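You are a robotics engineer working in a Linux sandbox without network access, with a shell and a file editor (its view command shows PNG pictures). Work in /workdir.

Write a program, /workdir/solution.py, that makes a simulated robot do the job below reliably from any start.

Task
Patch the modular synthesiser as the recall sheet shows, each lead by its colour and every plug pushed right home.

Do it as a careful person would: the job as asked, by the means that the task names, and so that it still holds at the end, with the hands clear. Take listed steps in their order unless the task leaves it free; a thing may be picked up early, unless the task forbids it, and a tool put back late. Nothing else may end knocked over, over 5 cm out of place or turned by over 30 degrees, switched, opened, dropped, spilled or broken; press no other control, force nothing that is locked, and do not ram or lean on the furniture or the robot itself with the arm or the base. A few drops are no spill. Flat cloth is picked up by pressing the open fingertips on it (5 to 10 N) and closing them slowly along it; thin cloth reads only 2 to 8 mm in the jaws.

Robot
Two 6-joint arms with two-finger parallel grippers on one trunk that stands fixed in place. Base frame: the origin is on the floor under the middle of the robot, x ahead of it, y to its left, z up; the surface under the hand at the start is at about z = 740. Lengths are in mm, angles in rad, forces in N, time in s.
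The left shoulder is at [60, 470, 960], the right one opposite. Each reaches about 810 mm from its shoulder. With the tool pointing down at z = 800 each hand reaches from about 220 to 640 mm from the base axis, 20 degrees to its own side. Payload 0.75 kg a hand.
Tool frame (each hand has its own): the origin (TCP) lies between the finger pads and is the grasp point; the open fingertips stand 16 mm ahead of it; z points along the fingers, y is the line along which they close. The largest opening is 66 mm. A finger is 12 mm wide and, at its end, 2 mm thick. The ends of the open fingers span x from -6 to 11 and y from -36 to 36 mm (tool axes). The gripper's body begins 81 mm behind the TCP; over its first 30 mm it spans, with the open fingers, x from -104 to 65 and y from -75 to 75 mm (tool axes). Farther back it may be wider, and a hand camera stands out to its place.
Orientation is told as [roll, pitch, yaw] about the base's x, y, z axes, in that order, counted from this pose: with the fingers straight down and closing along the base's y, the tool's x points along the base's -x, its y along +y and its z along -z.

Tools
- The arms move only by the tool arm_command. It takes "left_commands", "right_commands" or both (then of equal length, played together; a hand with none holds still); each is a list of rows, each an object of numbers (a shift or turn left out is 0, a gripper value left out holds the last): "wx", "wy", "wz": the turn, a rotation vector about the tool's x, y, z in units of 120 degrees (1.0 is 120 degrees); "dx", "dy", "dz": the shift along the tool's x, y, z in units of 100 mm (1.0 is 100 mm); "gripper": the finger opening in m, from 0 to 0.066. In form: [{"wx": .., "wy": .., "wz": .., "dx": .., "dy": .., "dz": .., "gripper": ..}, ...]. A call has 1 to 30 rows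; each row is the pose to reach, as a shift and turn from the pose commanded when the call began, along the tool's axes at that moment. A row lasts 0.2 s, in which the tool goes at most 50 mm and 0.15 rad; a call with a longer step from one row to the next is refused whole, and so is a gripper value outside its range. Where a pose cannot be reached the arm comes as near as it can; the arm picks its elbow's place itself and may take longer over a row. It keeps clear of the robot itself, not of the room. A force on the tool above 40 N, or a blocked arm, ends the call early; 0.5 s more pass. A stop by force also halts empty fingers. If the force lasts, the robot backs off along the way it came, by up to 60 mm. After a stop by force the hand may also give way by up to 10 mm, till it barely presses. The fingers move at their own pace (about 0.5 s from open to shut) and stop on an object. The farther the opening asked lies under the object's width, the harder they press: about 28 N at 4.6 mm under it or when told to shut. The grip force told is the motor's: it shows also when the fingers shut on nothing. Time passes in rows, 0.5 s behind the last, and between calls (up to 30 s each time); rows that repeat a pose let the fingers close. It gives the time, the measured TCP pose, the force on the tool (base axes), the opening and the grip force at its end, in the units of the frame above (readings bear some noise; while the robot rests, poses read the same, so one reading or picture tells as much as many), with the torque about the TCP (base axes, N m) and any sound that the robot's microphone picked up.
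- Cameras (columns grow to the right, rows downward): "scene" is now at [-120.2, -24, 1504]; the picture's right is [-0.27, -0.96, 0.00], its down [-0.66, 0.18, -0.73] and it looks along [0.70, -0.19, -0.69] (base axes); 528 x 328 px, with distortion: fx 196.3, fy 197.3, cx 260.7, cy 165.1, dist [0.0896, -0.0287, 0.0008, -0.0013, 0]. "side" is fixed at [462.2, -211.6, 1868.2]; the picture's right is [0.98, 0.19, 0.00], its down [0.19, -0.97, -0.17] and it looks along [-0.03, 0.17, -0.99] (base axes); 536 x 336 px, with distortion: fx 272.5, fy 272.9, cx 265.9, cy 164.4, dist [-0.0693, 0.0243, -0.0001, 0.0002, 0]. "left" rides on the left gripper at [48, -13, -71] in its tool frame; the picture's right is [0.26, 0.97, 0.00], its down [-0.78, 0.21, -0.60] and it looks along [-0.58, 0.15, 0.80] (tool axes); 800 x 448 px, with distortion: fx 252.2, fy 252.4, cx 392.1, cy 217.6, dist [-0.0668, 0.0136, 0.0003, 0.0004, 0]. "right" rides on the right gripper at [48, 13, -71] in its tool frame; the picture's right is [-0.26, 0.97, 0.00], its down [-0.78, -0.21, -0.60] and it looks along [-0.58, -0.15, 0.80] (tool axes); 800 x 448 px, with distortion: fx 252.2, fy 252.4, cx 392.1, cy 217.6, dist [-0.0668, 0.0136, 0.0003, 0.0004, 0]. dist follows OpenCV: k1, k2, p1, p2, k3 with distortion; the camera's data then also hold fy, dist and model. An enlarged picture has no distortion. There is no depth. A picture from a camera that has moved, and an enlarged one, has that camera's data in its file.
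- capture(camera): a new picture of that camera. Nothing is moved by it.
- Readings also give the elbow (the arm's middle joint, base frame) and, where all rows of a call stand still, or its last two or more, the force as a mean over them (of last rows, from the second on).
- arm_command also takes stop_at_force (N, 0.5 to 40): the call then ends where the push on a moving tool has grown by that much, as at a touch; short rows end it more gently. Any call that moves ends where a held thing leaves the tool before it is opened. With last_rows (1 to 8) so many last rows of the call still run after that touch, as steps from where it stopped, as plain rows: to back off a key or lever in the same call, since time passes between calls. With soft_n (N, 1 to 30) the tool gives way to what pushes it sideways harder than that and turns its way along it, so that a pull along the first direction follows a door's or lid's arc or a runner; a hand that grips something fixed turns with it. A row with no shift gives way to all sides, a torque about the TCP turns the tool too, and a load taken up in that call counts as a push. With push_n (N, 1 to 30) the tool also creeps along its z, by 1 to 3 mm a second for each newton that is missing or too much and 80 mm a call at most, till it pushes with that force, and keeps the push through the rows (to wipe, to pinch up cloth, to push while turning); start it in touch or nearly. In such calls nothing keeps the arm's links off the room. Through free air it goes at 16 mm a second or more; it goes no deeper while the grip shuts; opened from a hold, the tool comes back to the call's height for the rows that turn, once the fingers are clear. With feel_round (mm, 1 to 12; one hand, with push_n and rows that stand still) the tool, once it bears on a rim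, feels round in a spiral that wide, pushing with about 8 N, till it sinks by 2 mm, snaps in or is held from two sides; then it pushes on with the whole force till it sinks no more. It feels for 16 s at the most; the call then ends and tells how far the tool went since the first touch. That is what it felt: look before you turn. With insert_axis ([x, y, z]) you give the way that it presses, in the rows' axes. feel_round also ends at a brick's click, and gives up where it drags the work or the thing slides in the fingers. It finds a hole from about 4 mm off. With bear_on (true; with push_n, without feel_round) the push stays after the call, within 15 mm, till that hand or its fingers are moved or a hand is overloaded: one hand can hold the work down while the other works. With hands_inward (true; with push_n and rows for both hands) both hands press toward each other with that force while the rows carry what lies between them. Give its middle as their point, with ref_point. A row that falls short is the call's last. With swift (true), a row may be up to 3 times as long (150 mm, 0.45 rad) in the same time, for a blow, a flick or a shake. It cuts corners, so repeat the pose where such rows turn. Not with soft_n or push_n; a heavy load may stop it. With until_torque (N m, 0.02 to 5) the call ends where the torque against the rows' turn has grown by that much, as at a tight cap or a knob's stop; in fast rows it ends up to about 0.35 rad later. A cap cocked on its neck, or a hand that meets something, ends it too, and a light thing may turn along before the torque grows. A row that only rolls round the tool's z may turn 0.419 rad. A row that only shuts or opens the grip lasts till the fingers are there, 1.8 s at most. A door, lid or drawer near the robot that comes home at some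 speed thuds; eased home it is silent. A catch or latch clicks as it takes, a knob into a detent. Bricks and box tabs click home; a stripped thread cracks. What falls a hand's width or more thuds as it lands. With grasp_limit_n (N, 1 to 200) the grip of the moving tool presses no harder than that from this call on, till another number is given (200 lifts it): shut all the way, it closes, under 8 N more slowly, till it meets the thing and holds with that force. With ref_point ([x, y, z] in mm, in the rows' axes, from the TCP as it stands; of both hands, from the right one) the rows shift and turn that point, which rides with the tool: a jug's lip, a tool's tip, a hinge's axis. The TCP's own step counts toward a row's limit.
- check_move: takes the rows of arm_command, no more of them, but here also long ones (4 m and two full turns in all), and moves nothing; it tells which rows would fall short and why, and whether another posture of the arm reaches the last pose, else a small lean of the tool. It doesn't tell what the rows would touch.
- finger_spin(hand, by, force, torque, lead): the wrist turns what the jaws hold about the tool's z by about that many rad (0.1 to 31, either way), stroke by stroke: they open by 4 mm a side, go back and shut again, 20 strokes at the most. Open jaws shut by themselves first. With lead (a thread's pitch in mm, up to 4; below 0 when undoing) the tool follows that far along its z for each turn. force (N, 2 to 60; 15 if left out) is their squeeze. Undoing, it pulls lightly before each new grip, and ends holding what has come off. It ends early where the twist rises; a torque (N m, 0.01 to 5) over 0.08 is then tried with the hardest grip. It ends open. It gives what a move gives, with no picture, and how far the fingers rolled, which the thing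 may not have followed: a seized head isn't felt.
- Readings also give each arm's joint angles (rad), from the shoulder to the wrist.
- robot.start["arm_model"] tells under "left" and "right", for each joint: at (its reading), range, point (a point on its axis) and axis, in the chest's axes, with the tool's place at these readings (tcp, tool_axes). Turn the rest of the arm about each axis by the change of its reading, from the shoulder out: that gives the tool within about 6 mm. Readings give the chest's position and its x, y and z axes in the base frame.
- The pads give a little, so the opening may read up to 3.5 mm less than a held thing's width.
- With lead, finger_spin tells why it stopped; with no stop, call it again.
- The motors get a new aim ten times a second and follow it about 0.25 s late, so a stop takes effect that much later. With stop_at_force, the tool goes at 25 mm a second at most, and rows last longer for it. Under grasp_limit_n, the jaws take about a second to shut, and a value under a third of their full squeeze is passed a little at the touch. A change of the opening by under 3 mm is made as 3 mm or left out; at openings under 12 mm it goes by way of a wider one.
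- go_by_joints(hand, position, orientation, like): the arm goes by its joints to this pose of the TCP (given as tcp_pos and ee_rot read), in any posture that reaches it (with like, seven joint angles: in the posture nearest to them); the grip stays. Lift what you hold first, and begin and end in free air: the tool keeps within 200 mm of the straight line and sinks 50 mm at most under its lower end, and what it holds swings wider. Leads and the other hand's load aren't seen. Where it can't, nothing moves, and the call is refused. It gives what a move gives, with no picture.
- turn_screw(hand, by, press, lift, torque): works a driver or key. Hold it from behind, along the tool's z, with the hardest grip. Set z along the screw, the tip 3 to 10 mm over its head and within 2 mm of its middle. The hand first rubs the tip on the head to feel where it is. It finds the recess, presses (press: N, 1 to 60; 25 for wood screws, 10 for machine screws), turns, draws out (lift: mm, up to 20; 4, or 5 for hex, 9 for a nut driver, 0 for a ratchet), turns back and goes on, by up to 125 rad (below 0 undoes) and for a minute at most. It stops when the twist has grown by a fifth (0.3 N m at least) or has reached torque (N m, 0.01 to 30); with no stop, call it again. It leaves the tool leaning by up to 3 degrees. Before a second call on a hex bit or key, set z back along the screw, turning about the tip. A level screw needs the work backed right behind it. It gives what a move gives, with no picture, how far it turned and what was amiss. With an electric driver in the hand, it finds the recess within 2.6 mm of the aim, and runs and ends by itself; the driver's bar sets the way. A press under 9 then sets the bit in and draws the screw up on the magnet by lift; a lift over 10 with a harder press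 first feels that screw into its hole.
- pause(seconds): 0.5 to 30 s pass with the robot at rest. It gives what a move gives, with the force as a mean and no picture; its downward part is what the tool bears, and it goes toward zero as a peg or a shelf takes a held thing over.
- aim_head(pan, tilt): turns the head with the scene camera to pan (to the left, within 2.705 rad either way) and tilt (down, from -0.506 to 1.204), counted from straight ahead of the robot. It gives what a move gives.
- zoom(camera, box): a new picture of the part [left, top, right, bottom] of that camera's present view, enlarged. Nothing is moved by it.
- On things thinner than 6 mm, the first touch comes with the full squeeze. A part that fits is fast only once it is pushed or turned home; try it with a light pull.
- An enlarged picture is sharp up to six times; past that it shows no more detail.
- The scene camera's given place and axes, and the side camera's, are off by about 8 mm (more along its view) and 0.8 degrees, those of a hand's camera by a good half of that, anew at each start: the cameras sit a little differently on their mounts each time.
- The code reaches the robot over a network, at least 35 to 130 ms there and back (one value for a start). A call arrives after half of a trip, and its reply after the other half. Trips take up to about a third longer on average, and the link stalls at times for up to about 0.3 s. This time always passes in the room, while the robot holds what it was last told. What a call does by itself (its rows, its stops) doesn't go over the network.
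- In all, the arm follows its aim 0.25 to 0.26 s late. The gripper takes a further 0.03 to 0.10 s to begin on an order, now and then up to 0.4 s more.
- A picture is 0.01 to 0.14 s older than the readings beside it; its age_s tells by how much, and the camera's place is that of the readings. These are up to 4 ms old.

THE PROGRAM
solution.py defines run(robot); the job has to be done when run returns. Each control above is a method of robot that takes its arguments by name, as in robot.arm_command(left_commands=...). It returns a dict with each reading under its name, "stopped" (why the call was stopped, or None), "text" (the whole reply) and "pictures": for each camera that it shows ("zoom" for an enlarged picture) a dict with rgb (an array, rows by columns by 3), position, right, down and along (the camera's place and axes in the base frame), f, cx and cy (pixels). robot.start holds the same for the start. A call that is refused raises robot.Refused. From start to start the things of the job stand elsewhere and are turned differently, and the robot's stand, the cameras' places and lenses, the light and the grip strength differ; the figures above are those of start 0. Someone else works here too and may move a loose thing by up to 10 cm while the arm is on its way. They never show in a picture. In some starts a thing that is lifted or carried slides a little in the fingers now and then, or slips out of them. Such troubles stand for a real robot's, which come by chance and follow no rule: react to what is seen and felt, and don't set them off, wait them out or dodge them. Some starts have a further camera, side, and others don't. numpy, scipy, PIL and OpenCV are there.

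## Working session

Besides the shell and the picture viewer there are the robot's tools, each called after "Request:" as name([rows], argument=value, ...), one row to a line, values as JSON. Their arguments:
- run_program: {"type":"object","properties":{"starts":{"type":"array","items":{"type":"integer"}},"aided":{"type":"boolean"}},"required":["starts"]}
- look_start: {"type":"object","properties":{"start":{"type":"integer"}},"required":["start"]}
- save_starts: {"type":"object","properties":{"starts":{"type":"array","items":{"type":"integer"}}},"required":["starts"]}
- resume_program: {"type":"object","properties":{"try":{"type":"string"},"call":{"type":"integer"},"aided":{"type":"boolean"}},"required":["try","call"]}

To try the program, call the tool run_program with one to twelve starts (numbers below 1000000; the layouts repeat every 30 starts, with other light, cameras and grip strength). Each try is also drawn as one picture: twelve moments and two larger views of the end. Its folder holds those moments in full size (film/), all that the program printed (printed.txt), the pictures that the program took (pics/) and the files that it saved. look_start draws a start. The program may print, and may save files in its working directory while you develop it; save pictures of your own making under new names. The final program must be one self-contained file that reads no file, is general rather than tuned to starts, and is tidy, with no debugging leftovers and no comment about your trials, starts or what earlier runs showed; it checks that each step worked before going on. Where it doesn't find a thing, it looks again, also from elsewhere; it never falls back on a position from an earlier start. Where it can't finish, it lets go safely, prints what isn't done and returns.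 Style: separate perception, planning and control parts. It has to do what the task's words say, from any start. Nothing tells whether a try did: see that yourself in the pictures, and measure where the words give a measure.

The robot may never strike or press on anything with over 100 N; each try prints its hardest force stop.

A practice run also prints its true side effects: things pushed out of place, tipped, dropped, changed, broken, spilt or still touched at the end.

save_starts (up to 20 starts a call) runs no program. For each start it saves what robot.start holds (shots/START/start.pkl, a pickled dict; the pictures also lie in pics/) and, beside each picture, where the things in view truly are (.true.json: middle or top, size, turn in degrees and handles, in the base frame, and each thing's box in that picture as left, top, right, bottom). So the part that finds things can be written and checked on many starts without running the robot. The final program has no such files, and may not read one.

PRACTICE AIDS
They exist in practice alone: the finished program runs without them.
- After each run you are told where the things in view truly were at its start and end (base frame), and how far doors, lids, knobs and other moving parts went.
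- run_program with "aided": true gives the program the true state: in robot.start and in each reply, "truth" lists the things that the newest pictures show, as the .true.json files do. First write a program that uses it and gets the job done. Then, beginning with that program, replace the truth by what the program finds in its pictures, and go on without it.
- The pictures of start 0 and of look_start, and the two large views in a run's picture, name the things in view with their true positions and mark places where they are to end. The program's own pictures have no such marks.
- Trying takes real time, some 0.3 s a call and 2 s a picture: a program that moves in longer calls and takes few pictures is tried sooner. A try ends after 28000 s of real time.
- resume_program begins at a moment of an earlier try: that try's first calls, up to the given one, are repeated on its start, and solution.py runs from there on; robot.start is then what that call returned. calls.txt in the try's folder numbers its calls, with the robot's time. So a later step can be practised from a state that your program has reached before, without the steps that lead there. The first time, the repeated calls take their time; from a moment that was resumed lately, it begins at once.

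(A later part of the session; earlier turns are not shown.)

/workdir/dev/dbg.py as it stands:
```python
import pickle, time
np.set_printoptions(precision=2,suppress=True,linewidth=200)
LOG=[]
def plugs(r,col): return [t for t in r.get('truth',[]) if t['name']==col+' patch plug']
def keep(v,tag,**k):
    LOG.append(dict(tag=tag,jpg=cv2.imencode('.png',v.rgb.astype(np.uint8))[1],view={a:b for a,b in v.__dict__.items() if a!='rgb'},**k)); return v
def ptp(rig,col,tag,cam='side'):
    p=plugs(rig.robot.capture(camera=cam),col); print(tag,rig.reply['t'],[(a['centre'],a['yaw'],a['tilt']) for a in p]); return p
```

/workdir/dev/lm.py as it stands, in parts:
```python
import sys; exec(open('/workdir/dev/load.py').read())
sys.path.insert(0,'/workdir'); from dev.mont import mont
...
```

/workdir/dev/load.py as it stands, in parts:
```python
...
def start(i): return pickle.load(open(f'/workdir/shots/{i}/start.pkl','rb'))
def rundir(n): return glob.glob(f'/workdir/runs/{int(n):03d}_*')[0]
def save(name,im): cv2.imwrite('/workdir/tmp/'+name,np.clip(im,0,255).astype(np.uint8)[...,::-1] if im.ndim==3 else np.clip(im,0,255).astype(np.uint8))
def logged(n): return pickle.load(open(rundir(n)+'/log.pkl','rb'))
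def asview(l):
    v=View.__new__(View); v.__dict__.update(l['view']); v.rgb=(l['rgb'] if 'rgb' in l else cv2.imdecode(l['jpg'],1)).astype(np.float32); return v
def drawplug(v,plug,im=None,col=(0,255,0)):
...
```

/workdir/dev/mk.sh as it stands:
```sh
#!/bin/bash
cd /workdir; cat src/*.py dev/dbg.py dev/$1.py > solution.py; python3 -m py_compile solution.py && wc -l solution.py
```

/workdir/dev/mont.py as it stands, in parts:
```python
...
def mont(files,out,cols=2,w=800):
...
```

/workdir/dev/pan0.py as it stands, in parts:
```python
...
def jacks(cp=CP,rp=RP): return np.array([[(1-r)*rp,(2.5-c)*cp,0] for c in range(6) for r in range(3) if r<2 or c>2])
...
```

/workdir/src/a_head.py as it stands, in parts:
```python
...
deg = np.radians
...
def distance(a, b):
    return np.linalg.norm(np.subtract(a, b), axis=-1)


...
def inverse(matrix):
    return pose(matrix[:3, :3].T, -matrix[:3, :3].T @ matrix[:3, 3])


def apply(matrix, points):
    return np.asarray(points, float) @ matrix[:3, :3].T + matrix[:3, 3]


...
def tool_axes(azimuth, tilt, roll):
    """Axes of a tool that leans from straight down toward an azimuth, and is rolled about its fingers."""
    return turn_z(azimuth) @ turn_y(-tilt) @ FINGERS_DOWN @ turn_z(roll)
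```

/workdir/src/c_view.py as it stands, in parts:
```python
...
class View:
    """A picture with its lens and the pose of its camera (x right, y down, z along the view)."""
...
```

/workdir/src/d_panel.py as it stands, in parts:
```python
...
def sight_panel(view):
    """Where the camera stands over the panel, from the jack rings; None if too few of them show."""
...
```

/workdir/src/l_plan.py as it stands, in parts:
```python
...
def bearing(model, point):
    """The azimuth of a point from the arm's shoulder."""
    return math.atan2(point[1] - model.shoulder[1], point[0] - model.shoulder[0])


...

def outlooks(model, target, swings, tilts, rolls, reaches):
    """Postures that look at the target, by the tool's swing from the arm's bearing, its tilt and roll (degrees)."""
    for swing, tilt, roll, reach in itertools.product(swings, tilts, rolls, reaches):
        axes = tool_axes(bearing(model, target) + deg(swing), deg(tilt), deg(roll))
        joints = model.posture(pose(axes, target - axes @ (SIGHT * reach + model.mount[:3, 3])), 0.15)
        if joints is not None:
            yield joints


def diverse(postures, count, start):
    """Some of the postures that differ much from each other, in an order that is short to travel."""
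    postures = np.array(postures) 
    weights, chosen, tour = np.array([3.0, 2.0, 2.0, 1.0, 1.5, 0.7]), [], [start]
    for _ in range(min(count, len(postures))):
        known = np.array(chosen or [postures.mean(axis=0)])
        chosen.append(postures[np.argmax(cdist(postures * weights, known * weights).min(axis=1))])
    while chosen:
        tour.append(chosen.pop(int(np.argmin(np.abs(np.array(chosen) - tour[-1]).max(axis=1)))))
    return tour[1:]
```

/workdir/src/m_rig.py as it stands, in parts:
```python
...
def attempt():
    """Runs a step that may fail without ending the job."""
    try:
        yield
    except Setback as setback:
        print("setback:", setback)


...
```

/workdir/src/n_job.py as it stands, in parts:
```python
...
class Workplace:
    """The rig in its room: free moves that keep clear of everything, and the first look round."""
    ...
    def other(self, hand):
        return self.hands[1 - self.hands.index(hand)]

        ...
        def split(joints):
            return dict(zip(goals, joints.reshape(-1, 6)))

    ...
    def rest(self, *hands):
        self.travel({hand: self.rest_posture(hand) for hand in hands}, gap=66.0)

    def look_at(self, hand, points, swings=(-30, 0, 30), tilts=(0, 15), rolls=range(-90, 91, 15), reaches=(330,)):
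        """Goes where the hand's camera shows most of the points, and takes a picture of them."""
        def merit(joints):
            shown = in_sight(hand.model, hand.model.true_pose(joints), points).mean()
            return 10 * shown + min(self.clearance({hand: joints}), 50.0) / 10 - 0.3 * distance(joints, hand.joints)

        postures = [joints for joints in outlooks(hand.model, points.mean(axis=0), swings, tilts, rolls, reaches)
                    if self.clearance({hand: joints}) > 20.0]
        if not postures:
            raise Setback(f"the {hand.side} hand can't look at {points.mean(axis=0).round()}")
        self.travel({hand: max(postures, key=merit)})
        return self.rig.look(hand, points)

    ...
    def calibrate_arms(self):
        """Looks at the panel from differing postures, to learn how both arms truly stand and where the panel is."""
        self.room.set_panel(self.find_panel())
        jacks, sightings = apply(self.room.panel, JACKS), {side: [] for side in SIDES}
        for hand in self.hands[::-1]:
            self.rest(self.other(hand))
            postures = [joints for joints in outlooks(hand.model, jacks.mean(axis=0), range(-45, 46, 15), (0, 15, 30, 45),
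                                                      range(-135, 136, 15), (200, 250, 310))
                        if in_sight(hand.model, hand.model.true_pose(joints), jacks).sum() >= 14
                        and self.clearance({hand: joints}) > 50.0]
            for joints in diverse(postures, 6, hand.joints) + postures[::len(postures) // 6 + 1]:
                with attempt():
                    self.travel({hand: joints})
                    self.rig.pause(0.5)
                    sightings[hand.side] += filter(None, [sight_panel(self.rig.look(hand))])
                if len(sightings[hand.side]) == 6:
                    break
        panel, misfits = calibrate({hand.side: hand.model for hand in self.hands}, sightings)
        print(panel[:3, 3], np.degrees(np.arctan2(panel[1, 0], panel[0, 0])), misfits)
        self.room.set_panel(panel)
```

View /workdir/tmp/m.png

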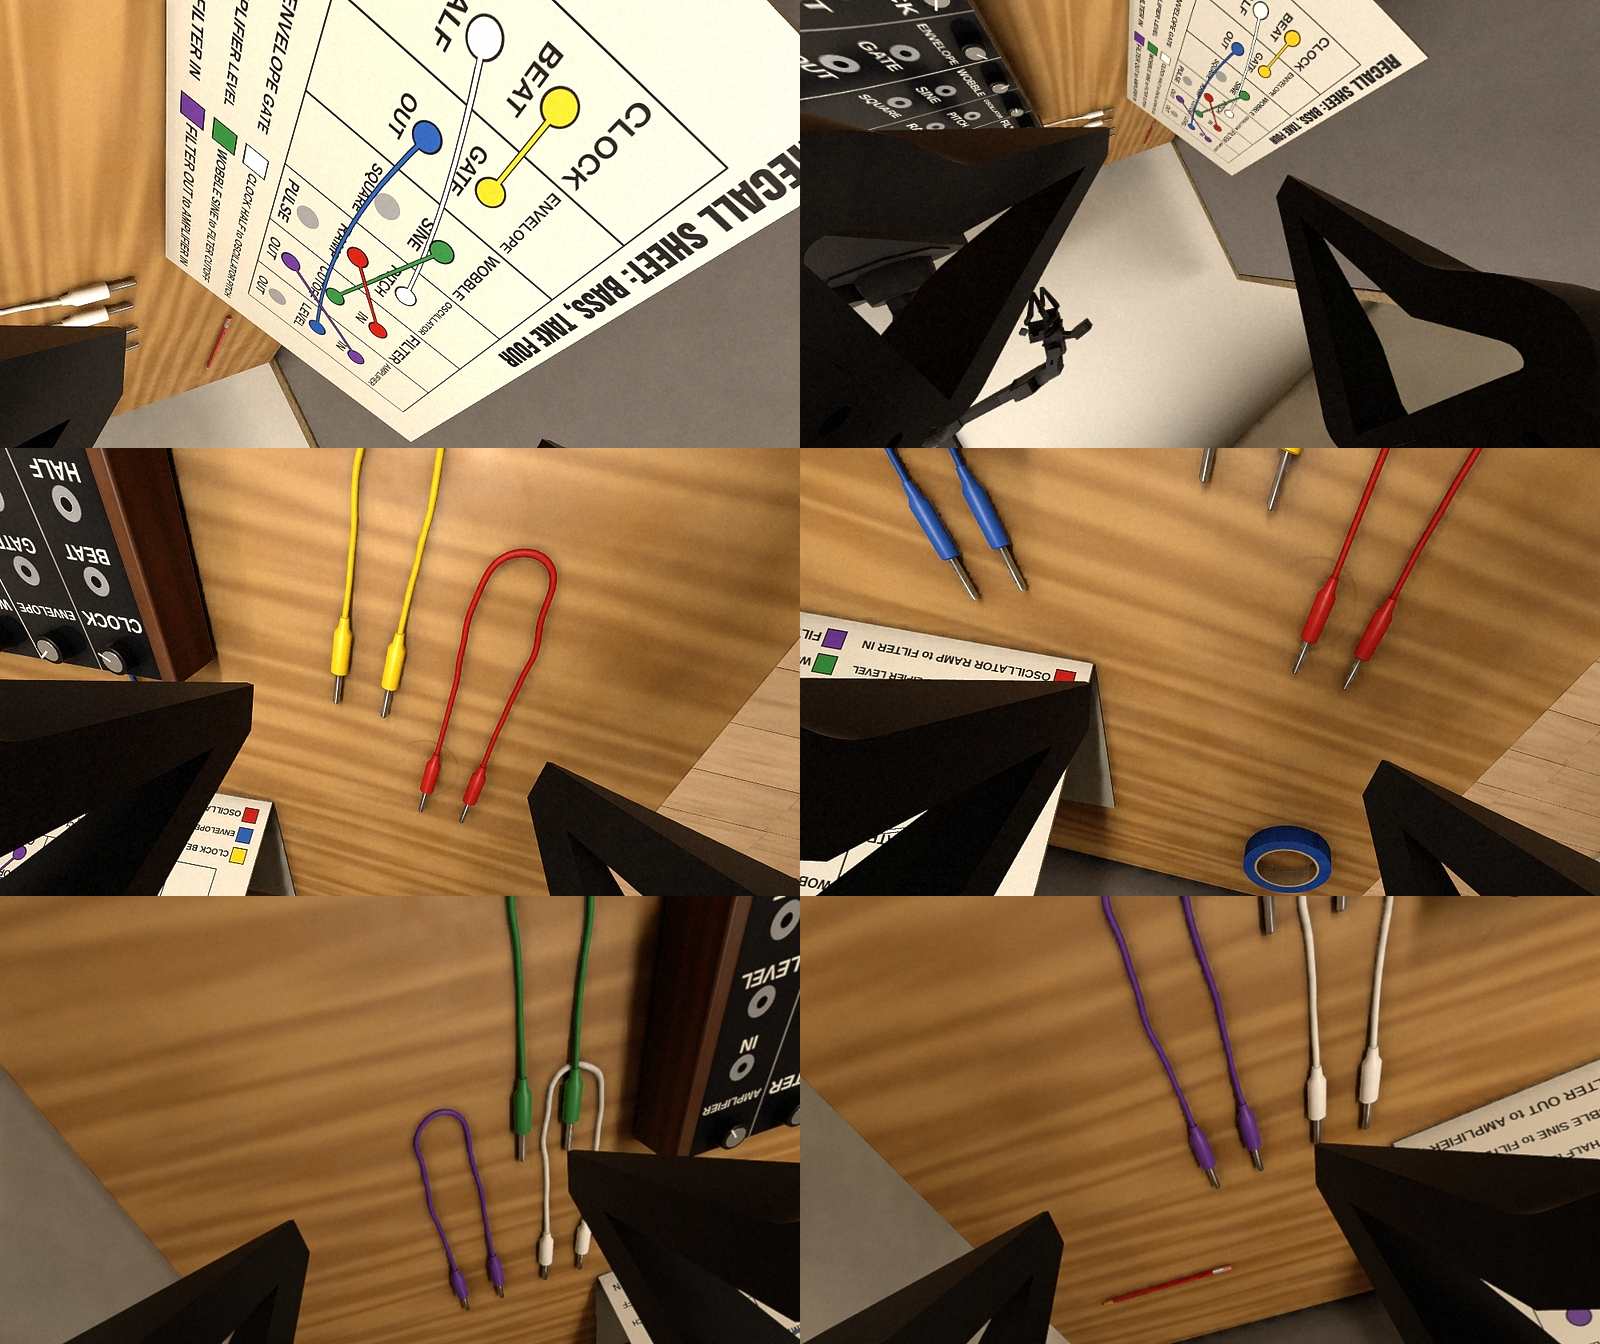

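```bash
cd /workdir; python3 - <<'E'
p='src/l_plan.py'; s=open(p).read()
s=s.replace('''def outlooks(model, target, swings, tilts, rolls, reaches):
    """Postures that look at the target, by the tool's swing from the arm's bearing, its tilt and roll (degrees)."""
    for swing, tilt, roll, reach in itertools.product(swings, tilts, rolls, reaches):
        axes = tool_axes(bearing(model, target) + deg(swing), deg(tilt), deg(roll))
''','''def outlooks(model, target, azimuths, tilts, rolls, reaches):
    """Postures that look at the target, by the tool's azimuth, tilt and roll (degrees) and the camera's distance."""
    for azimuth, tilt, roll, reach in itertools.product(azimuths, tilts, rolls, reaches):
        axes = tool_axes(*deg([azimuth, tilt, roll]))
''').replace("np.array(postures) \n","np.array(postures)\n")
open(p,'w').write(s)
p='src/n_job.py'; s=open(p).read()
s=s.replace("swings=(-30, 0, 30), tilts=(0, 15), rolls=range(-90, 91, 15), reaches=(330,)","azimuths=range(-90, 91, 30), tilts=(0, 15), rolls=range(-90, 91, 15),\n                reaches=(330, 380)")
s=s.replace("points.mean(axis=0), swings,","points.mean(axis=0), azimuths,")
s=s.replace('''            postures = [joints for joints in outlooks(hand.model, jacks.mean(axis=0), range(-45, 46, 15), (0, 15, 30, 45),
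''','''            azimuths = hand.model.sign * np.arange(5, 96, 15)
            postures = [joints for joints in outlooks(hand.model, jacks.mean(axis=0), azimuths, (0, 15, 30, 45),
''')
open(p,'w').write(s)
E
cat > dev/ex12.py <<'E'
def run(robot):
    t0=time.time(); w=Workplace(robot); rig=w.rig; L,R=w.hands
    try:
        w.calibrate_arms(); P=w.room.panel
        LOG.append(dict(tag='cal',P=P,err={h.side:h.model.errors for h in w.hands}))
        pts=apply(P,[[x,y,z] for x,z in ((250,-30),(380,150)) for y in (-260,260)])
        for h in (L,R):
            with attempt():
                w.rest(w.other(h))
                keep(w.look_at(h,pts,azimuths=h.model.sign*np.array([0,10,20]),tilts=(45,55,65),rolls=range(-30,31,15),reaches=(380,440)),'sheet',side=h.side)
        w.rest(R)
        for h in (L,R):
            for x in (400,590):
                pts=np.array([[x+dx,-h.model.sign*y,747.] for dx in (-110,0,110) for y in (80,330,580)])
                with attempt():
                    keep(w.look_at(h,pts,reaches=(380,430)),'desk',side=h.side,truth=rig.reply.get('truth'))
    finally:
        pickle.dump(LOG,open('log.pkl','wb'))
E
dev/mk.sh ex12
```

```text
1030 solution.py
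```

Request:
run_program(starts=[30,31,32,33,34,35,36,37,38,40])

```text
start 30: the program ran to its end; ended at 94 s after 57 calls; force stops 0; side effects: none; picture: runs/018_start30/film.png
truly, at the start (base frame, mm): yellow patch lead middle [496.0, 216.0, 743.0]; yellow patch plug middle [605.0, 281.0, 747.0], turned 108.0 degrees; yellow patch plug middle [629.0, 224.0, 747.0], turned 102.0 degrees; white patch lead middle [424.0, -382.0, 743.0]; white patch plug middle [550.0, -355.0, 747.0], turned 92.0 degrees; white patch plug middle [551.0, -400.0, 747.0], turned 92.0 degrees; blue patch lead middle [412.0, 184.0, 744.0]; blue patch plug middle [533.0, 229.0, 747.0], turned 101.0 degrees; blue patch plug middle [539.0, 184.0, 747.0], turned 99.0 degrees; green patch lead middle [370.0, -286.0, 743.0]; green patch plug middle [496.0, -264.0, 747.0], turned 89.0 degrees; green patch plug middle [496.0, -309.0, 747.0], turned 89.0 degrees; red patch lead middle [363.0, 387.0, 743.0]; red patch plug middle [489.0, 408.0, 747.0], turned 89.0 degrees; red patch plug middle [488.0, 363.0, 747.0], turned 89.0 degrees; purple patch lead middle [317.0, -510.0, 743.0]
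truly, at the end (base frame, mm): yellow patch lead middle [496.0, 216.0, 743.0]; yellow patch plug middle [605.0, 281.0, 747.0], turned 108.0 degrees; yellow patch plug middle [629.0, 224.0, 747.0], turned 102.0 degrees; white patch lead middle [424.0, -382.0, 743.0]; white patch plug middle [550.0, -355.0, 747.0], turned 92.0 degrees; white patch plug middle [551.0, -400.0, 747.0], turned 92.0 degrees; blue patch lead middle [412.0, 184.0, 744.0]; blue patch plug middle [533.0, 229.0, 747.0], turned 101.0 degrees; blue patch plug middle [539.0, 184.0, 747.0], turned 99.0 degrees; green patch lead middle [370.0, -286.0, 743.0]; green patch plug middle [496.0, -264.0, 747.0], turned 89.0 degrees; green patch plug middle [496.0, -309.0, 747.0], turned 89.0 degrees; red patch lead middle [363.0, 387.0, 743.0]; red patch plug middle [489.0, 408.0, 747.0], turned 89.0 degrees; red patch plug middle [488.0, 363.0, 747.0], turned 89.0 degrees; purple patch lead middle [317.0, -510.0, 743.0]
[457.62 -52.22 800.  ] 5.931685162349293 [0.27 0.27 1.55 0.7  0.33 0.41 0.23 0.17 0.23 0.38 0.3  0.19]

start 31: the program ran to its end; ended at 94 s after 57 calls; force stops 0; side effects: none; picture: runs/018_start31/film.png
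truly, at the start (base frame, mm): yellow patch lead middle [318.0, 241.0, 743.0]; yellow patch plug middle [446.0, 253.0, 747.0], turned 89.0 degrees; yellow patch plug middle [442.0, 207.0, 747.0], turned 85.0 degrees; white patch lead middle [305.0, -437.0, 743.0]; white patch plug middle [430.0, -411.0, 747.0], turned 91.0 degrees; white patch plug middle [431.0, -456.0, 747.0], turned 91.0 degrees; blue patch lead middle [317.0, 145.0, 743.0]; blue patch plug middle [443.0, 167.0, 747.0], turned 90.0 degrees; blue patch plug middle [443.0, 122.0, 747.0], turned 90.0 degrees; green patch lead middle [347.0, -344.0, 743.0]; green patch plug middle [474.0, -324.0, 747.0], turned 88.0 degrees; green patch plug middle [472.0, -369.0, 747.0], turned 88.0 degrees; red patch lead middle [477.0, 262.0, 743.0]; red patch plug middle [585.0, 216.0, 747.0], turned 73.0 degrees; red patch plug middle [572.0, 173.0, 747.0], turned 73.0 degrees; purple patch lead middle [289.0, -574.0, 743.0]
truly, at the end (base frame, mm): yellow patch lead middle [318.0, 241.0, 743.0]; yellow patch plug middle [446.0, 253.0, 747.0], turned 89.0 degrees; yellow patch plug middle [442.0, 207.0, 747.0], turned 85.0 degrees; white patch lead middle [305.0, -437.0, 743.0]; white patch plug middle [430.0, -411.0, 747.0], turned 91.0 degrees; white patch plug middle [431.0, -456.0, 747.0], turned 91.0 degrees; blue patch lead middle [317.0, 145.0, 743.0]; blue patch plug middle [443.0, 167.0, 747.0], turned 90.0 degrees; blue patch plug middle [443.0, 122.0, 747.0], turned 90.0 degrees; green patch lead middle [347.0, -344.0, 743.0]; green patch plug middle [474.0, -324.0, 747.0], turned 88.0 degrees; green patch plug middle [472.0, -369.0, 747.0], turned 88.0 degrees; red patch lead middle [477.0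, 262.0, 743.0]; red patch plug middle [585.0, 216.0, 747.0], turned 73.0 degrees; red patch plug middle [572.0, 173.0, 747.0], turned 73.0 degrees; purple patch lead middle [289.0, -574.0, 743.0]
[370.96 -99.28 800.  ] 5.958063893979976 [0.28 0.33 0.55 0.21 0.2  0.17 0.22 0.19 0.22 0.27 0.38 0.25]

start 32: the program ran to its end; ended at 115 s after 77 calls; force stops 0; side effects: none; picture: runs/018_start32/film.png
truly, at the start (base frame, mm): yellow patch lead middle [316.0, 280.0, 743.0]; yellow patch plug middle [443.0, 302.0, 747.0], turned 90.0 degrees; yellow patch plug middle [443.0, 257.0, 747.0], turned 90.0 degrees; white patch lead middle [456.0, -288.0, 746.0]; white patch plug middle [573.0, -255.0, 747.0], turned 62.0 degrees; white patch plug middle [552.0, -294.0, 747.0], turned 62.0 degrees; blue patch lead middle [379.0, 201.0, 743.0]; blue patch plug middle [506.0, 190.0, 747.0], turned 75.0 degrees; blue patch plug middle [494.0, 146.0, 747.0], turned 75.0 degrees; green patch lead middle [333.0, -256.0, 743.0]; green patch plug middle [460.0, -253.0, 747.0], turned 81.0 degrees; green patch plug middle [453.0, -297.0, 747.0], turned 85.0 degrees; red patch lead middle [308.0, 405.0, 743.0]; red patch plug middle [435.0, 395.0, 747.0], turned 75.0 degrees; red patch plug middle [423.0, 351.0, 747.0], turned 75.0 degrees; purple patch lead middle [338.0, -448.0, 743.0]
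truly, at the end (base frame, mm): yellow patch lead middle [316.0, 280.0, 743.0]; yellow patch plug middle [443.0, 302.0, 747.0], turned 90.0 degrees; yellow patch plug middle [443.0, 257.0, 747.0], turned 90.0 degrees; white patch lead middle [456.0, -288.0, 746.0]; white patch plug middle [573.0, -255.0, 747.0], turned 62.0 degrees; white patch plug middle [552.0, -294.0, 747.0], turned 62.0 degrees; blue patch lead middle [379.0, 201.0, 743.0]; blue patch plug middle [506.0, 190.0, 747.0], turned 75.0 degrees; blue patch plug middle [494.0, 146.0, 747.0], turned 75.0 degrees; green patch lead middle [333.0, -256.0, 743.0]; green patch plug middle [460.0, -253.0, 747.0], turned 81.0 degrees; green patch plug middle [453.0, -297.0, 747.0], turned 85.0 degrees; red patch lead middle [308.0, 405.0, 743.0]; red patch plug middle [435.0, 395.0, 747.0], turned 75.0 degrees; red patch plug middle [423.0, 351.0, 747.0], turned 75.0 degrees; purple patch lead middle [338.0, -448.0, 743.0]
[286.25 -54.15 800.  ] 4.498103074612093 [ 0.24  0.18  0.24  0.33  0.35  0.22  0.78  0.56  0.71 23.4   0.5   0.76]

start 33: the program ran to its end; ended at 112 s after 75 calls; force stops 0; side effects: none; picture: runs/018_start33/film.png
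truly, at the start (base frame, mm): yellow patch lead middle [432.0, 242.0, 743.0]; yellow patch plug middle [538.0, 220.0, 747.0], turned 92.0 degrees; yellow patch plug middle [540.0, 175.0, 747.0], turned 92.0 degrees; white patch lead middle [303.0, -394.0, 743.0]; white patch plug middle [425.0, -357.0, 747.0], turned 96.0 degrees; white patch plug middle [430.0, -402.0, 747.0], turned 96.0 degrees; blue patch lead middle [317.0, 228.0, 743.0]; blue patch plug middle [445.0, 218.0, 747.0], turned 79.0 degrees; blue patch plug middle [434.0, 175.0, 747.0], turned 76.0 degrees; green patch lead middle [315.0, -292.0, 743.0]; green patch plug middle [441.0, -273.0, 747.0], turned 88.0 degrees; green patch plug middle [440.0, -318.0, 747.0], turned 88.0 degrees; red patch lead middle [260.0, 323.0, 743.0]; red patch plug middle [367.0, 393.0, 747.0], turned 113.0 degrees; red patch plug middle [385.0, 352.0, 747.0], turned 113.0 degrees; purple patch lead middle [433.0, -468.0, 743.0]
truly, at the end (base frame, mm): yellow patch lead middle [432.0, 242.0, 743.0]; yellow patch plug middle [538.0, 220.0, 747.0], turned 92.0 degrees; yellow patch plug middle [540.0, 175.0, 747.0], turned 92.0 degrees; white patch lead middle [303.0, -394.0, 743.0]; white patch plug middle [425.0, -357.0, 747.0], turned 96.0 degrees; white patch plug middle [430.0, -402.0, 747.0], turned 96.0 degrees; blue patch lead middle [317.0, 228.0, 743.0]; blue patch plug middle [445.0, 218.0, 747.0], turned 79.0 degrees; blue patch plug middle [434.0, 175.0, 747.0], turned 76.0 degrees; green patch lead middle [315.0, -292.0, 743.0]; green patch plug middle [441.0, -273.0, 747.0], turned 88.0 degrees; green patch plug middle [440.0, -318.0, 747.0], turned 88.0 degrees; red patch lead middle [260.0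, 323.0, 743.0]; red patch plug middle [367.0, 393.0, 747.0], turned 113.0 degrees; red patch plug middle [385.0, 352.0, 747.0], turned 113.0 degrees; purple patch lead middle [433.0, -468.0, 743.0]
[315.8  -54.92 800.  ] 4.1075908810416975 [ 0.09  0.16  0.27  0.13  0.22  0.19  0.52  0.16  0.48  0.19 24.73  0.39]

start 34: the program ran to its end; ended at 91 s after 60 calls; force stops 0; side effects: none; picture: runs/018_start34/film.png
truly, at the start (base frame, mm): yellow patch lead middle [423.0, 232.0, 743.0]; yellow patch plug middle [550.0, 250.0, 747.0], turned 88.0 degrees; yellow patch plug middle [549.0, 205.0, 747.0], turned 88.0 degrees; white patch lead middle [389.0, -432.0, 743.0]; white patch plug middle [514.0, -408.0, 747.0], turned 90.0 degrees; white patch plug middle [514.0, -453.0, 747.0], turned 90.0 degrees; blue patch lead middle [372.0, 149.0, 743.0]; blue patch plug middle [499.0, 166.0, 747.0], turned 87.0 degrees; blue patch plug middle [497.0, 121.0, 747.0], turned 87.0 degrees; green patch lead middle [546.0, -302.0, 743.0]; green patch plug middle [662.0, -245.0, 747.0], turned 93.0 degrees; green patch plug middle [664.0, -290.0, 747.0], turned 93.0 degrees; red patch lead middle [427.0, 358.0, 743.0]; red patch plug middle [555.0, 354.0, 747.0], turned 78.0 degrees; red patch plug middle [545.0, 310.0, 747.0], turned 78.0 degrees; purple patch lead middle [498.0, -532.0, 743.0]
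truly, at the end (base frame, mm): yellow patch lead middle [423.0, 232.0, 743.0]; yellow patch plug middle [550.0, 250.0, 747.0], turned 88.0 degrees; yellow patch plug middle [549.0, 205.0, 747.0], turned 88.0 degrees; white patch lead middle [389.0, -432.0, 743.0]; white patch plug middle [514.0, -408.0, 747.0], turned 90.0 degrees; white patch plug middle [514.0, -453.0, 747.0], turned 90.0 degrees; blue patch lead middle [372.0, 149.0, 743.0]; blue patch plug middle [499.0, 166.0, 747.0], turned 87.0 degrees; blue patch plug middle [497.0, 121.0, 747.0], turned 87.0 degrees; green patch lead middle [546.0, -302.0, 743.0]; green patch plug middle [662.0, -245.0, 747.0], turned 93.0 degrees; green patch plug middle [664.0, -290.0, 747.0], turned 93.0 degrees; red patch lead middle [427.0, 358.0, 743.0]; red patch plug middle [555.0, 354.0, 747.0], turned 78.0 degrees; red patch plug middle [545.0, 310.0, 747.0], turned 78.0 degrees; purple patch lead middle [498.0, -532.0, 743.0]
[ 445.42 -103.64  800.  ] 7.777209778098296 [0.27 0.17 0.32 0.37 0.23 0.18 0.25 0.35 0.33 0.31 0.47 0.5 ]

start 35: the program ran to its end; ended at 123 s after 78 calls; force stops 0; side effects: none; picture: runs/018_start35/film.png
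truly, at the start (base frame, mm): yellow patch lead middle [329.0, 228.0, 743.0]; yellow patch plug middle [454.0, 256.0, 747.0], turned 93.0 degrees; yellow patch plug middle [456.0, 211.0, 747.0], turned 93.0 degrees; white patch lead middle [314.0, -430.0, 743.0]; white patch plug middle [440.0, -411.0, 747.0], turned 88.0 degrees; white patch plug middle [439.0, -456.0, 747.0], turned 88.0 degrees; blue patch lead middle [310.0, 160.0, 743.0]; blue patch plug middle [437.0, 173.0, 747.0], turned 86.0 degrees; blue patch plug middle [434.0, 128.0, 747.0], turned 86.0 degrees; green patch lead middle [279.0, -344.0, 743.0]; green patch plug middle [403.0, -310.0, 747.0], turned 95.0 degrees; green patch plug middle [407.0, -354.0, 747.0], turned 95.0 degrees; red patch lead middle [344.0, 344.0, 743.0]; red patch plug middle [471.0, 361.0, 747.0], turned 87.0 degrees; red patch plug middle [469.0, 316.0, 747.0], turned 87.0 degrees; purple patch lead middle [279.0, -540.0, 743.0]
truly, at the end (base frame, mm): yellow patch lead middle [329.0, 228.0, 743.0]; yellow patch plug middle [454.0, 256.0, 747.0], turned 93.0 degrees; yellow patch plug middle [456.0, 211.0, 747.0], turned 93.0 degrees; white patch lead middle [314.0, -430.0, 743.0]; white patch plug middle [440.0, -411.0, 747.0], turned 88.0 degrees; white patch plug middle [439.0, -456.0, 747.0], turned 88.0 degrees; blue patch lead middle [310.0, 160.0, 743.0]; blue patch plug middle [437.0, 173.0, 747.0], turned 86.0 degrees; blue patch plug middle [434.0, 128.0, 747.0], turned 86.0 degrees; green patch lead middle [279.0, -344.0, 743.0]; green patch plug middle [403.0, -310.0, 747.0], turned 95.0 degrees; green patch plug middle [407.0, -354.0, 747.0], turned 95.0 degrees; red patch lead middle [344.0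, 344.0, 743.0]; red patch plug middle [471.0, 361.0, 747.0], turned 87.0 degrees; red patch plug middle [469.0, 316.0, 747.0], turned 87.0 degrees; purple patch lead middle [279.0, -540.0, 743.0]
[340.21 -82.16 800.  ] 2.609592725152691 [ 0.74  0.72  0.5  31.97  0.37  0.38  0.78  0.47  0.36 23.65 32.21  0.64]

start 36: the program ran to its end; ended at 100 s after 60 calls; force stops 0; side effects: none; picture: runs/018_start36/film.png
truly, at the start (base frame, mm): yellow patch lead middle [380.0, 274.0, 743.0]; yellow patch plug middle [506.0, 298.0, 747.0], turned 91.0 degrees; yellow patch plug middle [506.0, 253.0, 747.0], turned 91.0 degrees; white patch lead middle [374.0, -379.0, 743.0]; white patch plug middle [499.0, -354.0, 747.0], turned 91.0 degrees; white patch plug middle [500.0, -399.0, 747.0], turned 94.0 degrees; blue patch lead middle [399.0, 171.0, 743.0]; blue patch plug middle [524.0, 198.0, 747.0], turned 93.0 degrees; blue patch plug middle [526.0, 153.0, 747.0], turned 93.0 degrees; green patch lead middle [369.0, -298.0, 743.0]; green patch plug middle [495.0, -274.0, 747.0], turned 90.0 degrees; green patch plug middle [495.0, -319.0, 747.0], turned 90.0 degrees; red patch lead middle [428.0, 353.0, 743.0]; red patch plug middle [546.0, 402.0, 747.0], turned 102.0 degrees; red patch plug middle [555.0, 358.0, 747.0], turned 102.0 degrees; purple patch lead middle [485.0, -415.0, 743.0]
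truly, at the end (base frame, mm): yellow patch lead middle [380.0, 274.0, 743.0]; yellow patch plug middle [506.0, 298.0, 747.0], turned 91.0 degrees; yellow patch plug middle [506.0, 253.0, 747.0], turned 91.0 degrees; white patch lead middle [374.0, -379.0, 743.0]; white patch plug middle [499.0, -354.0, 747.0], turned 91.0 degrees; white patch plug middle [500.0, -399.0, 747.0], turned 94.0 degrees; blue patch lead middle [399.0, 171.0, 743.0]; blue patch plug middle [524.0, 198.0, 747.0], turned 93.0 degrees; blue patch plug middle [526.0, 153.0, 747.0], turned 93.0 degrees; green patch lead middle [369.0, -298.0, 743.0]; green patch plug middle [495.0, -274.0, 747.0], turned 90.0 degrees; green patch plug middle [495.0, -319.0, 747.0], turned 90.0 degrees; red patch lead middle [428.0, 353.0, 743.0]; red patch plug middle [546.0, 402.0, 747.0], turned 102.0 degrees; red patch plug middle [555.0, 358.0, 747.0], turned 102.0 degrees; purple patch lead middle [485.0, -415.0, 743.0]
[406.49 -59.74 800.  ] -1.1241110152789602 [0.2  0.14 0.14 0.27 0.21 0.24 0.35 0.3  0.4  0.22 0.14 0.31]

start 37: the program ran to its end; ended at 93 s after 60 calls; force stops 0; side effects: none; picture: runs/018_start37/film.png
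truly, at the start (base frame, mm): yellow patch lead middle [398.0, 272.0, 743.0]; yellow patch plug middle [524.0, 297.0, 747.0], turned 91.0 degrees; yellow patch plug middle [525.0, 252.0, 747.0], turned 91.0 degrees; white patch lead middle [467.0, -368.0, 743.0]; white patch plug middle [592.0, -340.0, 747.0], turned 92.0 degrees; white patch plug middle [594.0, -385.0, 747.0], turned 92.0 degrees; blue patch lead middle [367.0, 195.0, 743.0]; blue patch plug middle [493.0, 217.0, 747.0], turned 90.0 degrees; blue patch plug middle [493.0, 172.0, 747.0], turned 90.0 degrees; green patch lead middle [351.0, -277.0, 743.0]; green patch plug middle [478.0, -273.0, 747.0], turned 82.0 degrees; green patch plug middle [472.0, -317.0, 747.0], turned 82.0 degrees; red patch lead middle [337.0, 367.0, 743.0]; red patch plug middle [463.0, 386.0, 747.0], turned 89.0 degrees; red patch plug middle [462.0, 341.0, 747.0], turned 89.0 degrees; purple patch lead middle [324.0, -565.0, 743.0]
truly, at the end (base frame, mm): yellow patch lead middle [398.0, 272.0, 743.0]; yellow patch plug middle [524.0, 297.0, 747.0], turned 91.0 degrees; yellow patch plug middle [525.0, 252.0, 747.0], turned 91.0 degrees; white patch lead middle [467.0, -368.0, 743.0]; white patch plug middle [592.0, -340.0, 747.0], turned 92.0 degrees; white patch plug middle [594.0, -385.0, 747.0], turned 92.0 degrees; blue patch lead middle [367.0, 195.0, 743.0]; blue patch plug middle [493.0, 217.0, 747.0], turned 90.0 degrees; blue patch plug middle [493.0, 172.0, 747.0], turned 90.0 degrees; green patch lead middle [351.0, -277.0, 743.0]; green patch plug middle [478.0, -273.0, 747.0], turned 82.0 degrees; green patch plug middle [472.0, -317.0, 747.0], turned 82.0 degrees; red patch lead middle [337.0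, 367.0, 743.0]; red patch plug middle [463.0, 386.0, 747.0], turned 89.0 degrees; red patch plug middle [462.0, 341.0, 747.0], turned 89.0 degrees; purple patch lead middle [324.0, -565.0, 743.0]
[387.53 -43.19 800.  ] 5.464132236960301 [0.34 0.23 0.32 0.31 0.38 0.19 0.32 0.17 0.46 0.16 0.15 0.33]

start 38: the program ran to its end; ended at 93 s after 60 calls; force stops 0; side effects: none; picture: runs/018_start38/film.png
truly, at the start (base frame, mm): yellow patch lead middle [472.0, 217.0, 743.0]; yellow patch plug middle [587.0, 273.0, 747.0], turned 106.0 degrees; yellow patch plug middle [600.0, 230.0, 747.0], turned 106.0 degrees; white patch lead middle [383.0, -393.0, 743.0]; white patch plug middle [506.0, -361.0, 747.0], turned 94.0 degrees; white patch plug middle [510.0, -406.0, 747.0], turned 94.0 degrees; blue patch lead middle [367.0, 171.0, 744.0]; blue patch plug middle [480.0, 235.0, 747.0], turned 105.0 degrees; blue patch plug middle [494.0, 183.0, 747.0], turned 106.0 degrees; green patch lead middle [456.0, -227.0, 743.0]; green patch plug middle [582.0, -249.0, 747.0], turned 70.0 degrees; green patch plug middle [566.0, -291.0, 747.0], turned 70.0 degrees; red patch lead middle [267.0, 484.0, 743.0]; red patch plug middle [386.0, 439.0, 747.0], turned 59.0 degrees; red patch plug middle [363.0, 400.0, 747.0], turned 59.0 degrees; purple patch lead middle [302.0, -551.0, 743.0]
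truly, at the end (base frame, mm): yellow patch lead middle [472.0, 217.0, 743.0]; yellow patch plug middle [587.0, 273.0, 747.0], turned 106.0 degrees; yellow patch plug middle [600.0, 230.0, 747.0], turned 106.0 degrees; white patch lead middle [383.0, -393.0, 743.0]; white patch plug middle [506.0, -361.0, 747.0], turned 94.0 degrees; white patch plug middle [510.0, -406.0, 747.0], turned 94.0 degrees; blue patch lead middle [367.0, 171.0, 744.0]; blue patch plug middle [480.0, 235.0, 747.0], turned 105.0 degrees; blue patch plug middle [494.0, 183.0, 747.0], turned 106.0 degrees; green patch lead middle [456.0, -227.0, 743.0]; green patch plug middle [582.0, -249.0, 747.0], turned 70.0 degrees; green patch plug middle [566.0, -291.0, 747.0], turned 70.0 degrees; red patch lead middle [267.0, 484.0, 743.0]; red patch plug middle [386.0, 439.0, 747.0], turned 59.0 degrees; red patch plug middle [363.0, 400.0, 747.0], turned 59.0 degrees; purple patch lead middle [302.0, -551.0, 743.0]
[396.43 -47.64 800.  ] 0.055725508155889475 [ 0.27  0.23  0.3   0.48  0.37  0.5  24.33  0.32  0.37  0.38  0.13  0.76]

start 40: the program ran to its end; ended at 90 s after 57 calls; force stops 0; side effects: none; picture: runs/018_start40/film.png
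truly, at the start (base frame, mm): yellow patch lead middle [324.0, 339.0, 743.0]; yellow patch plug middle [452.0, 344.0, 747.0], turned 82.0 degrees; yellow patch plug middle [446.0, 299.0, 747.0], turned 82.0 degrees; white patch lead middle [417.0, -331.0, 743.0]; white patch plug middle [542.0, -308.0, 747.0], turned 90.0 degrees; white patch plug middle [542.0, -353.0, 747.0], turned 90.0 degrees; blue patch lead middle [443.0, 196.0, 743.0]; blue patch plug middle [551.0, 236.0, 747.0], turned 119.0 degrees; blue patch plug middle [573.0, 197.0, 747.0], turned 119.0 degrees; green patch lead middle [457.0, -217.0, 743.0]; green patch plug middle [567.0, -152.0, 747.0], turned 90.0 degrees; green patch plug middle [567.0, -197.0, 747.0], turned 90.0 degrees; red patch lead middle [403.0, 481.0, 743.0]; red patch plug middle [530.0, 490.0, 747.0], turned 84.0 degrees; red patch plug middle [525.0, 446.0, 747.0], turned 84.0 degrees; purple patch lead middle [512.0, -313.0, 744.0]
truly, at the end (base frame, mm): yellow patch lead middle [324.0, 339.0, 743.0]; yellow patch plug middle [452.0, 344.0, 747.0], turned 82.0 degrees; yellow patch plug middle [446.0, 299.0, 747.0], turned 82.0 degrees; white patch lead middle [417.0, -331.0, 743.0]; white patch plug middle [542.0, -308.0, 747.0], turned 90.0 degrees; white patch plug middle [542.0, -353.0, 747.0], turned 90.0 degrees; blue patch lead middle [443.0, 196.0, 743.0]; blue patch plug middle [551.0, 236.0, 747.0], turned 119.0 degrees; blue patch plug middle [573.0, 197.0, 747.0], turned 119.0 degrees; green patch lead middle [457.0, -217.0, 743.0]; green patch plug middle [567.0, -152.0, 747.0], turned 90.0 degrees; green patch plug middle [567.0, -197.0, 747.0], turned 90.0 degrees; red patch lead middle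 [403.0, 481.0, 743.0]; red patch plug middle [530.0, 490.0, 747.0], turned 84.0 degrees; red patch plug middle [525.0, 446.0, 747.0], turned 84.0 degrees; purple patch lead middle [512.0, -313.0, 744.0]
[388.13  -5.73 800.  ] -5.6267878284626915 [0.27 0.19 0.19 0.15 0.18 0.33 0.09 0.12 0.09 0.15 0.22 0.29]
```

```bash
cd /workdir; ls runs | tail -10
```

```text
018_start30
018_start31
018_start32
018_start33
018_start34
018_start35
018_start36
018_start37
018_start38
018_start40
```

```bash
cd /workdir; ls runs/018_start35/pics | tr '\n' ' '; python3 - <<'E'
p='/workdir/dev/load.py'; s=open(p).read()
s=s.replace("def rundir(n): return glob.glob(f'/workdir/runs/{int(n):03d}_*')[0]","""def rundir(n):
    a=str(n).split('.'); return sorted(glob.glob(f'/workdir/runs/{int(a[0]):03d}_start{a[1] if len(a)>1 else "*"}'))[0]
def pic(f):
    d=json.load(open(f[:-4]+'.json')); d['rgb']=cv2.imread(f)[...,::-1]; return View(d)
def pics(n,pat='*'): return sorted(glob.glob(rundir(n)+f'/pics/{pat}.png'),key=lambda f:int(f.split('/')[-1].split('_')[0]))""")
open(p,'w').write(s)
E
cat runs/018_start35/pics/$(ls runs/018_start35/pics | grep json | tail -1); echo; cat > tmp/q.py <<'E'
exec(open('/workdir/dev/load.py').read())
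sys.path.insert(0,'/workdir'); from dev.mont import mont
ims=[]
for f in pics('18.35')[4:]:
    if 'zoom' in f: continue
    v=pic(f); s=sight_panel(v)
    fr=None if s is None else (v.camera@inverse(s.camera_on_panel))[:3,3]
    print(f[-14:],fr,None if s is None else len(s.jacks)); ims.append(f)
mont(ims[:16],'tmp/m.png',4,400)
E
python3 tmp/q.py
```

```text
000_left.json 000_left.png 000_right.json 000_right.png 000_scene.json 000_scene.png 000_side.json 000_side.png 004_zoom.json 004_zoom.png 005_right.json 005_right.png 009_right.json 009_right.png 013_right.json 013_right.png 017_right.json 017_right.png 021_right.json 021_right.png 025_right.json 025_right.png 029_right.json 029_right.png 033_right.json 033_right.png 036_right.json 036_right.png 040_right.json 040_right.png 045_left.json 045_left.png 048_left.json 048_left.png 052_left.json 052_left.png 056_left.json 056_left.png 060_left.json 060_left.png 063_left.json 063_left.png 067_left.json 067_left.png 070_left.json 070_left.png 074_left.json 074_left.png 078_left.json 078_left.png 082_zoom.json 082_zoom.png 086_zoom.json 086_zoom.png 089_zoom.json 089_zoom.png 092_zoom.json 092_zoom.png 094_zoom.json 094_zoom.png 096_zoom.json 096_zoom.png {"position": [415.8, -340.8, 1133.2], "right": [0.269, 0.9622, 0.0428], "down": [0.6063, -0.2037, 0.7687], "along": [0.7483, -0.1809, -0.6381], "f": 463.0, "cx": 363.7, "cy": 431.7, "age_s": 0.035}
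/005_right.png [388.45 -93.09 800.54] 9
/009_right.png None None
/013_right.png None None
/017_right.png [340.38 -90.54 797.13] 12
/021_right.png None None
/025_right.png [339.86 -93.39 796.81] 15
/029_right.png [347.23 -89.11 803.09] 12
/033_right.png [389.3  -92.96 800.57] 8
/036_right.png [ 348.25 -148.46  801.69] 10
/040_right.png [344.88 -91.72 800.09] 12
s/045_left.png [369.23 -99.39 822.2 ] 15
s/048_left.png None None
s/052_left.png [ 335.69 -101.19  811.77] 14
s/056_left.png None None
s/060_left.png [ 331.44 -108.34  807.63] 12
s/063_left.png None None
s/067_left.png None None
s/070_left.png [ 326.93 -147.25  790.37] 9
s/074_left.png [324.97 -95.28 795.09] 12
s/078_left.png [ 330.09 -104.03  808.64] 13
```

View /workdir/tmp/m.png

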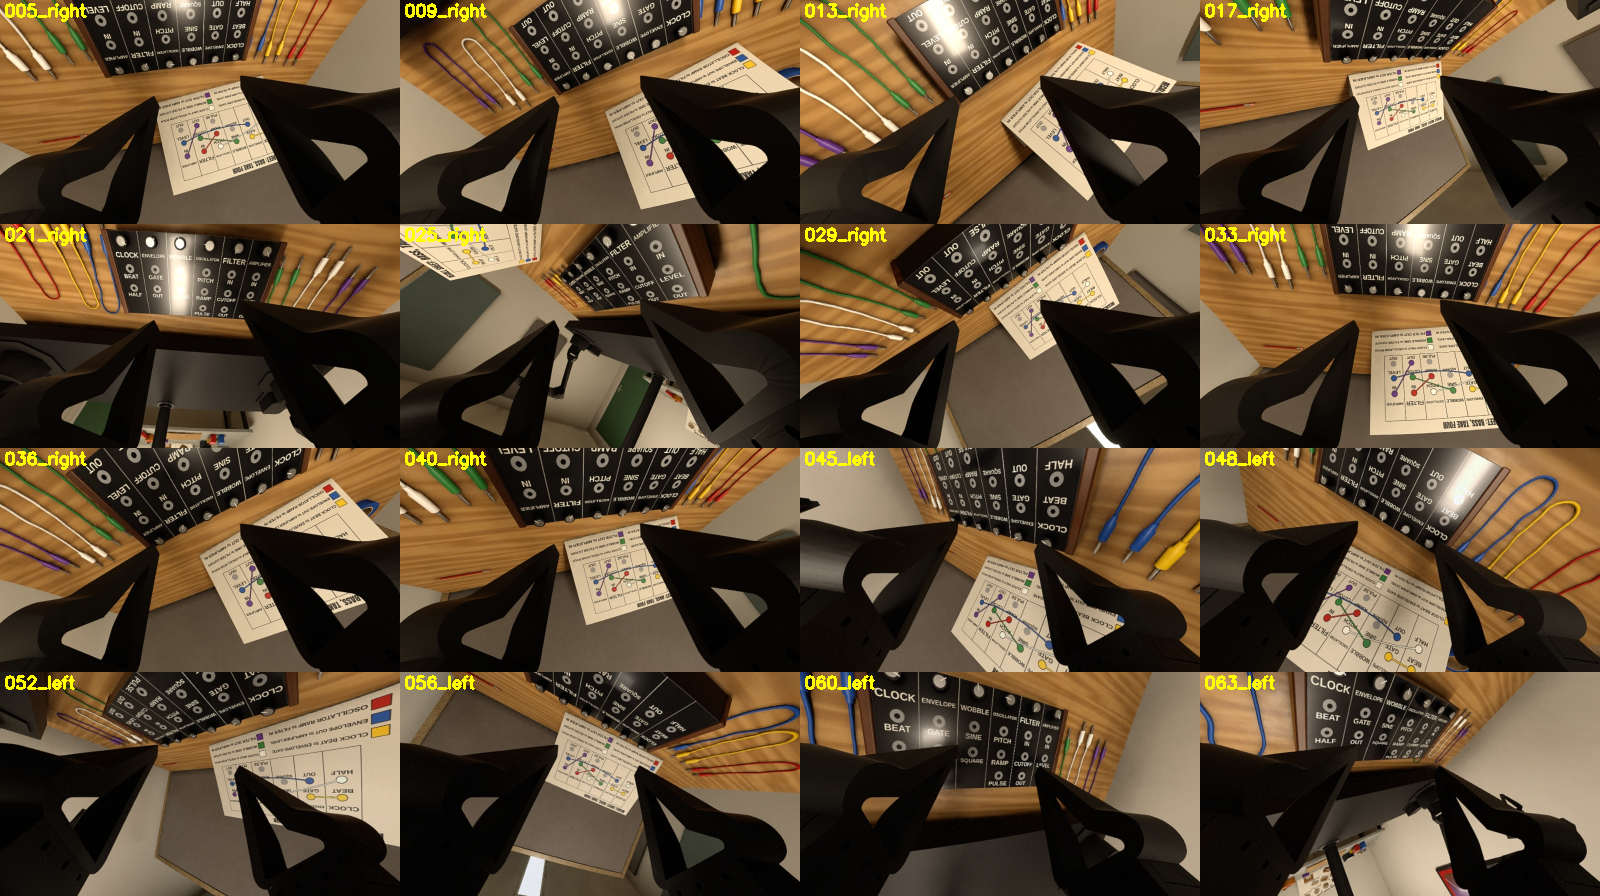

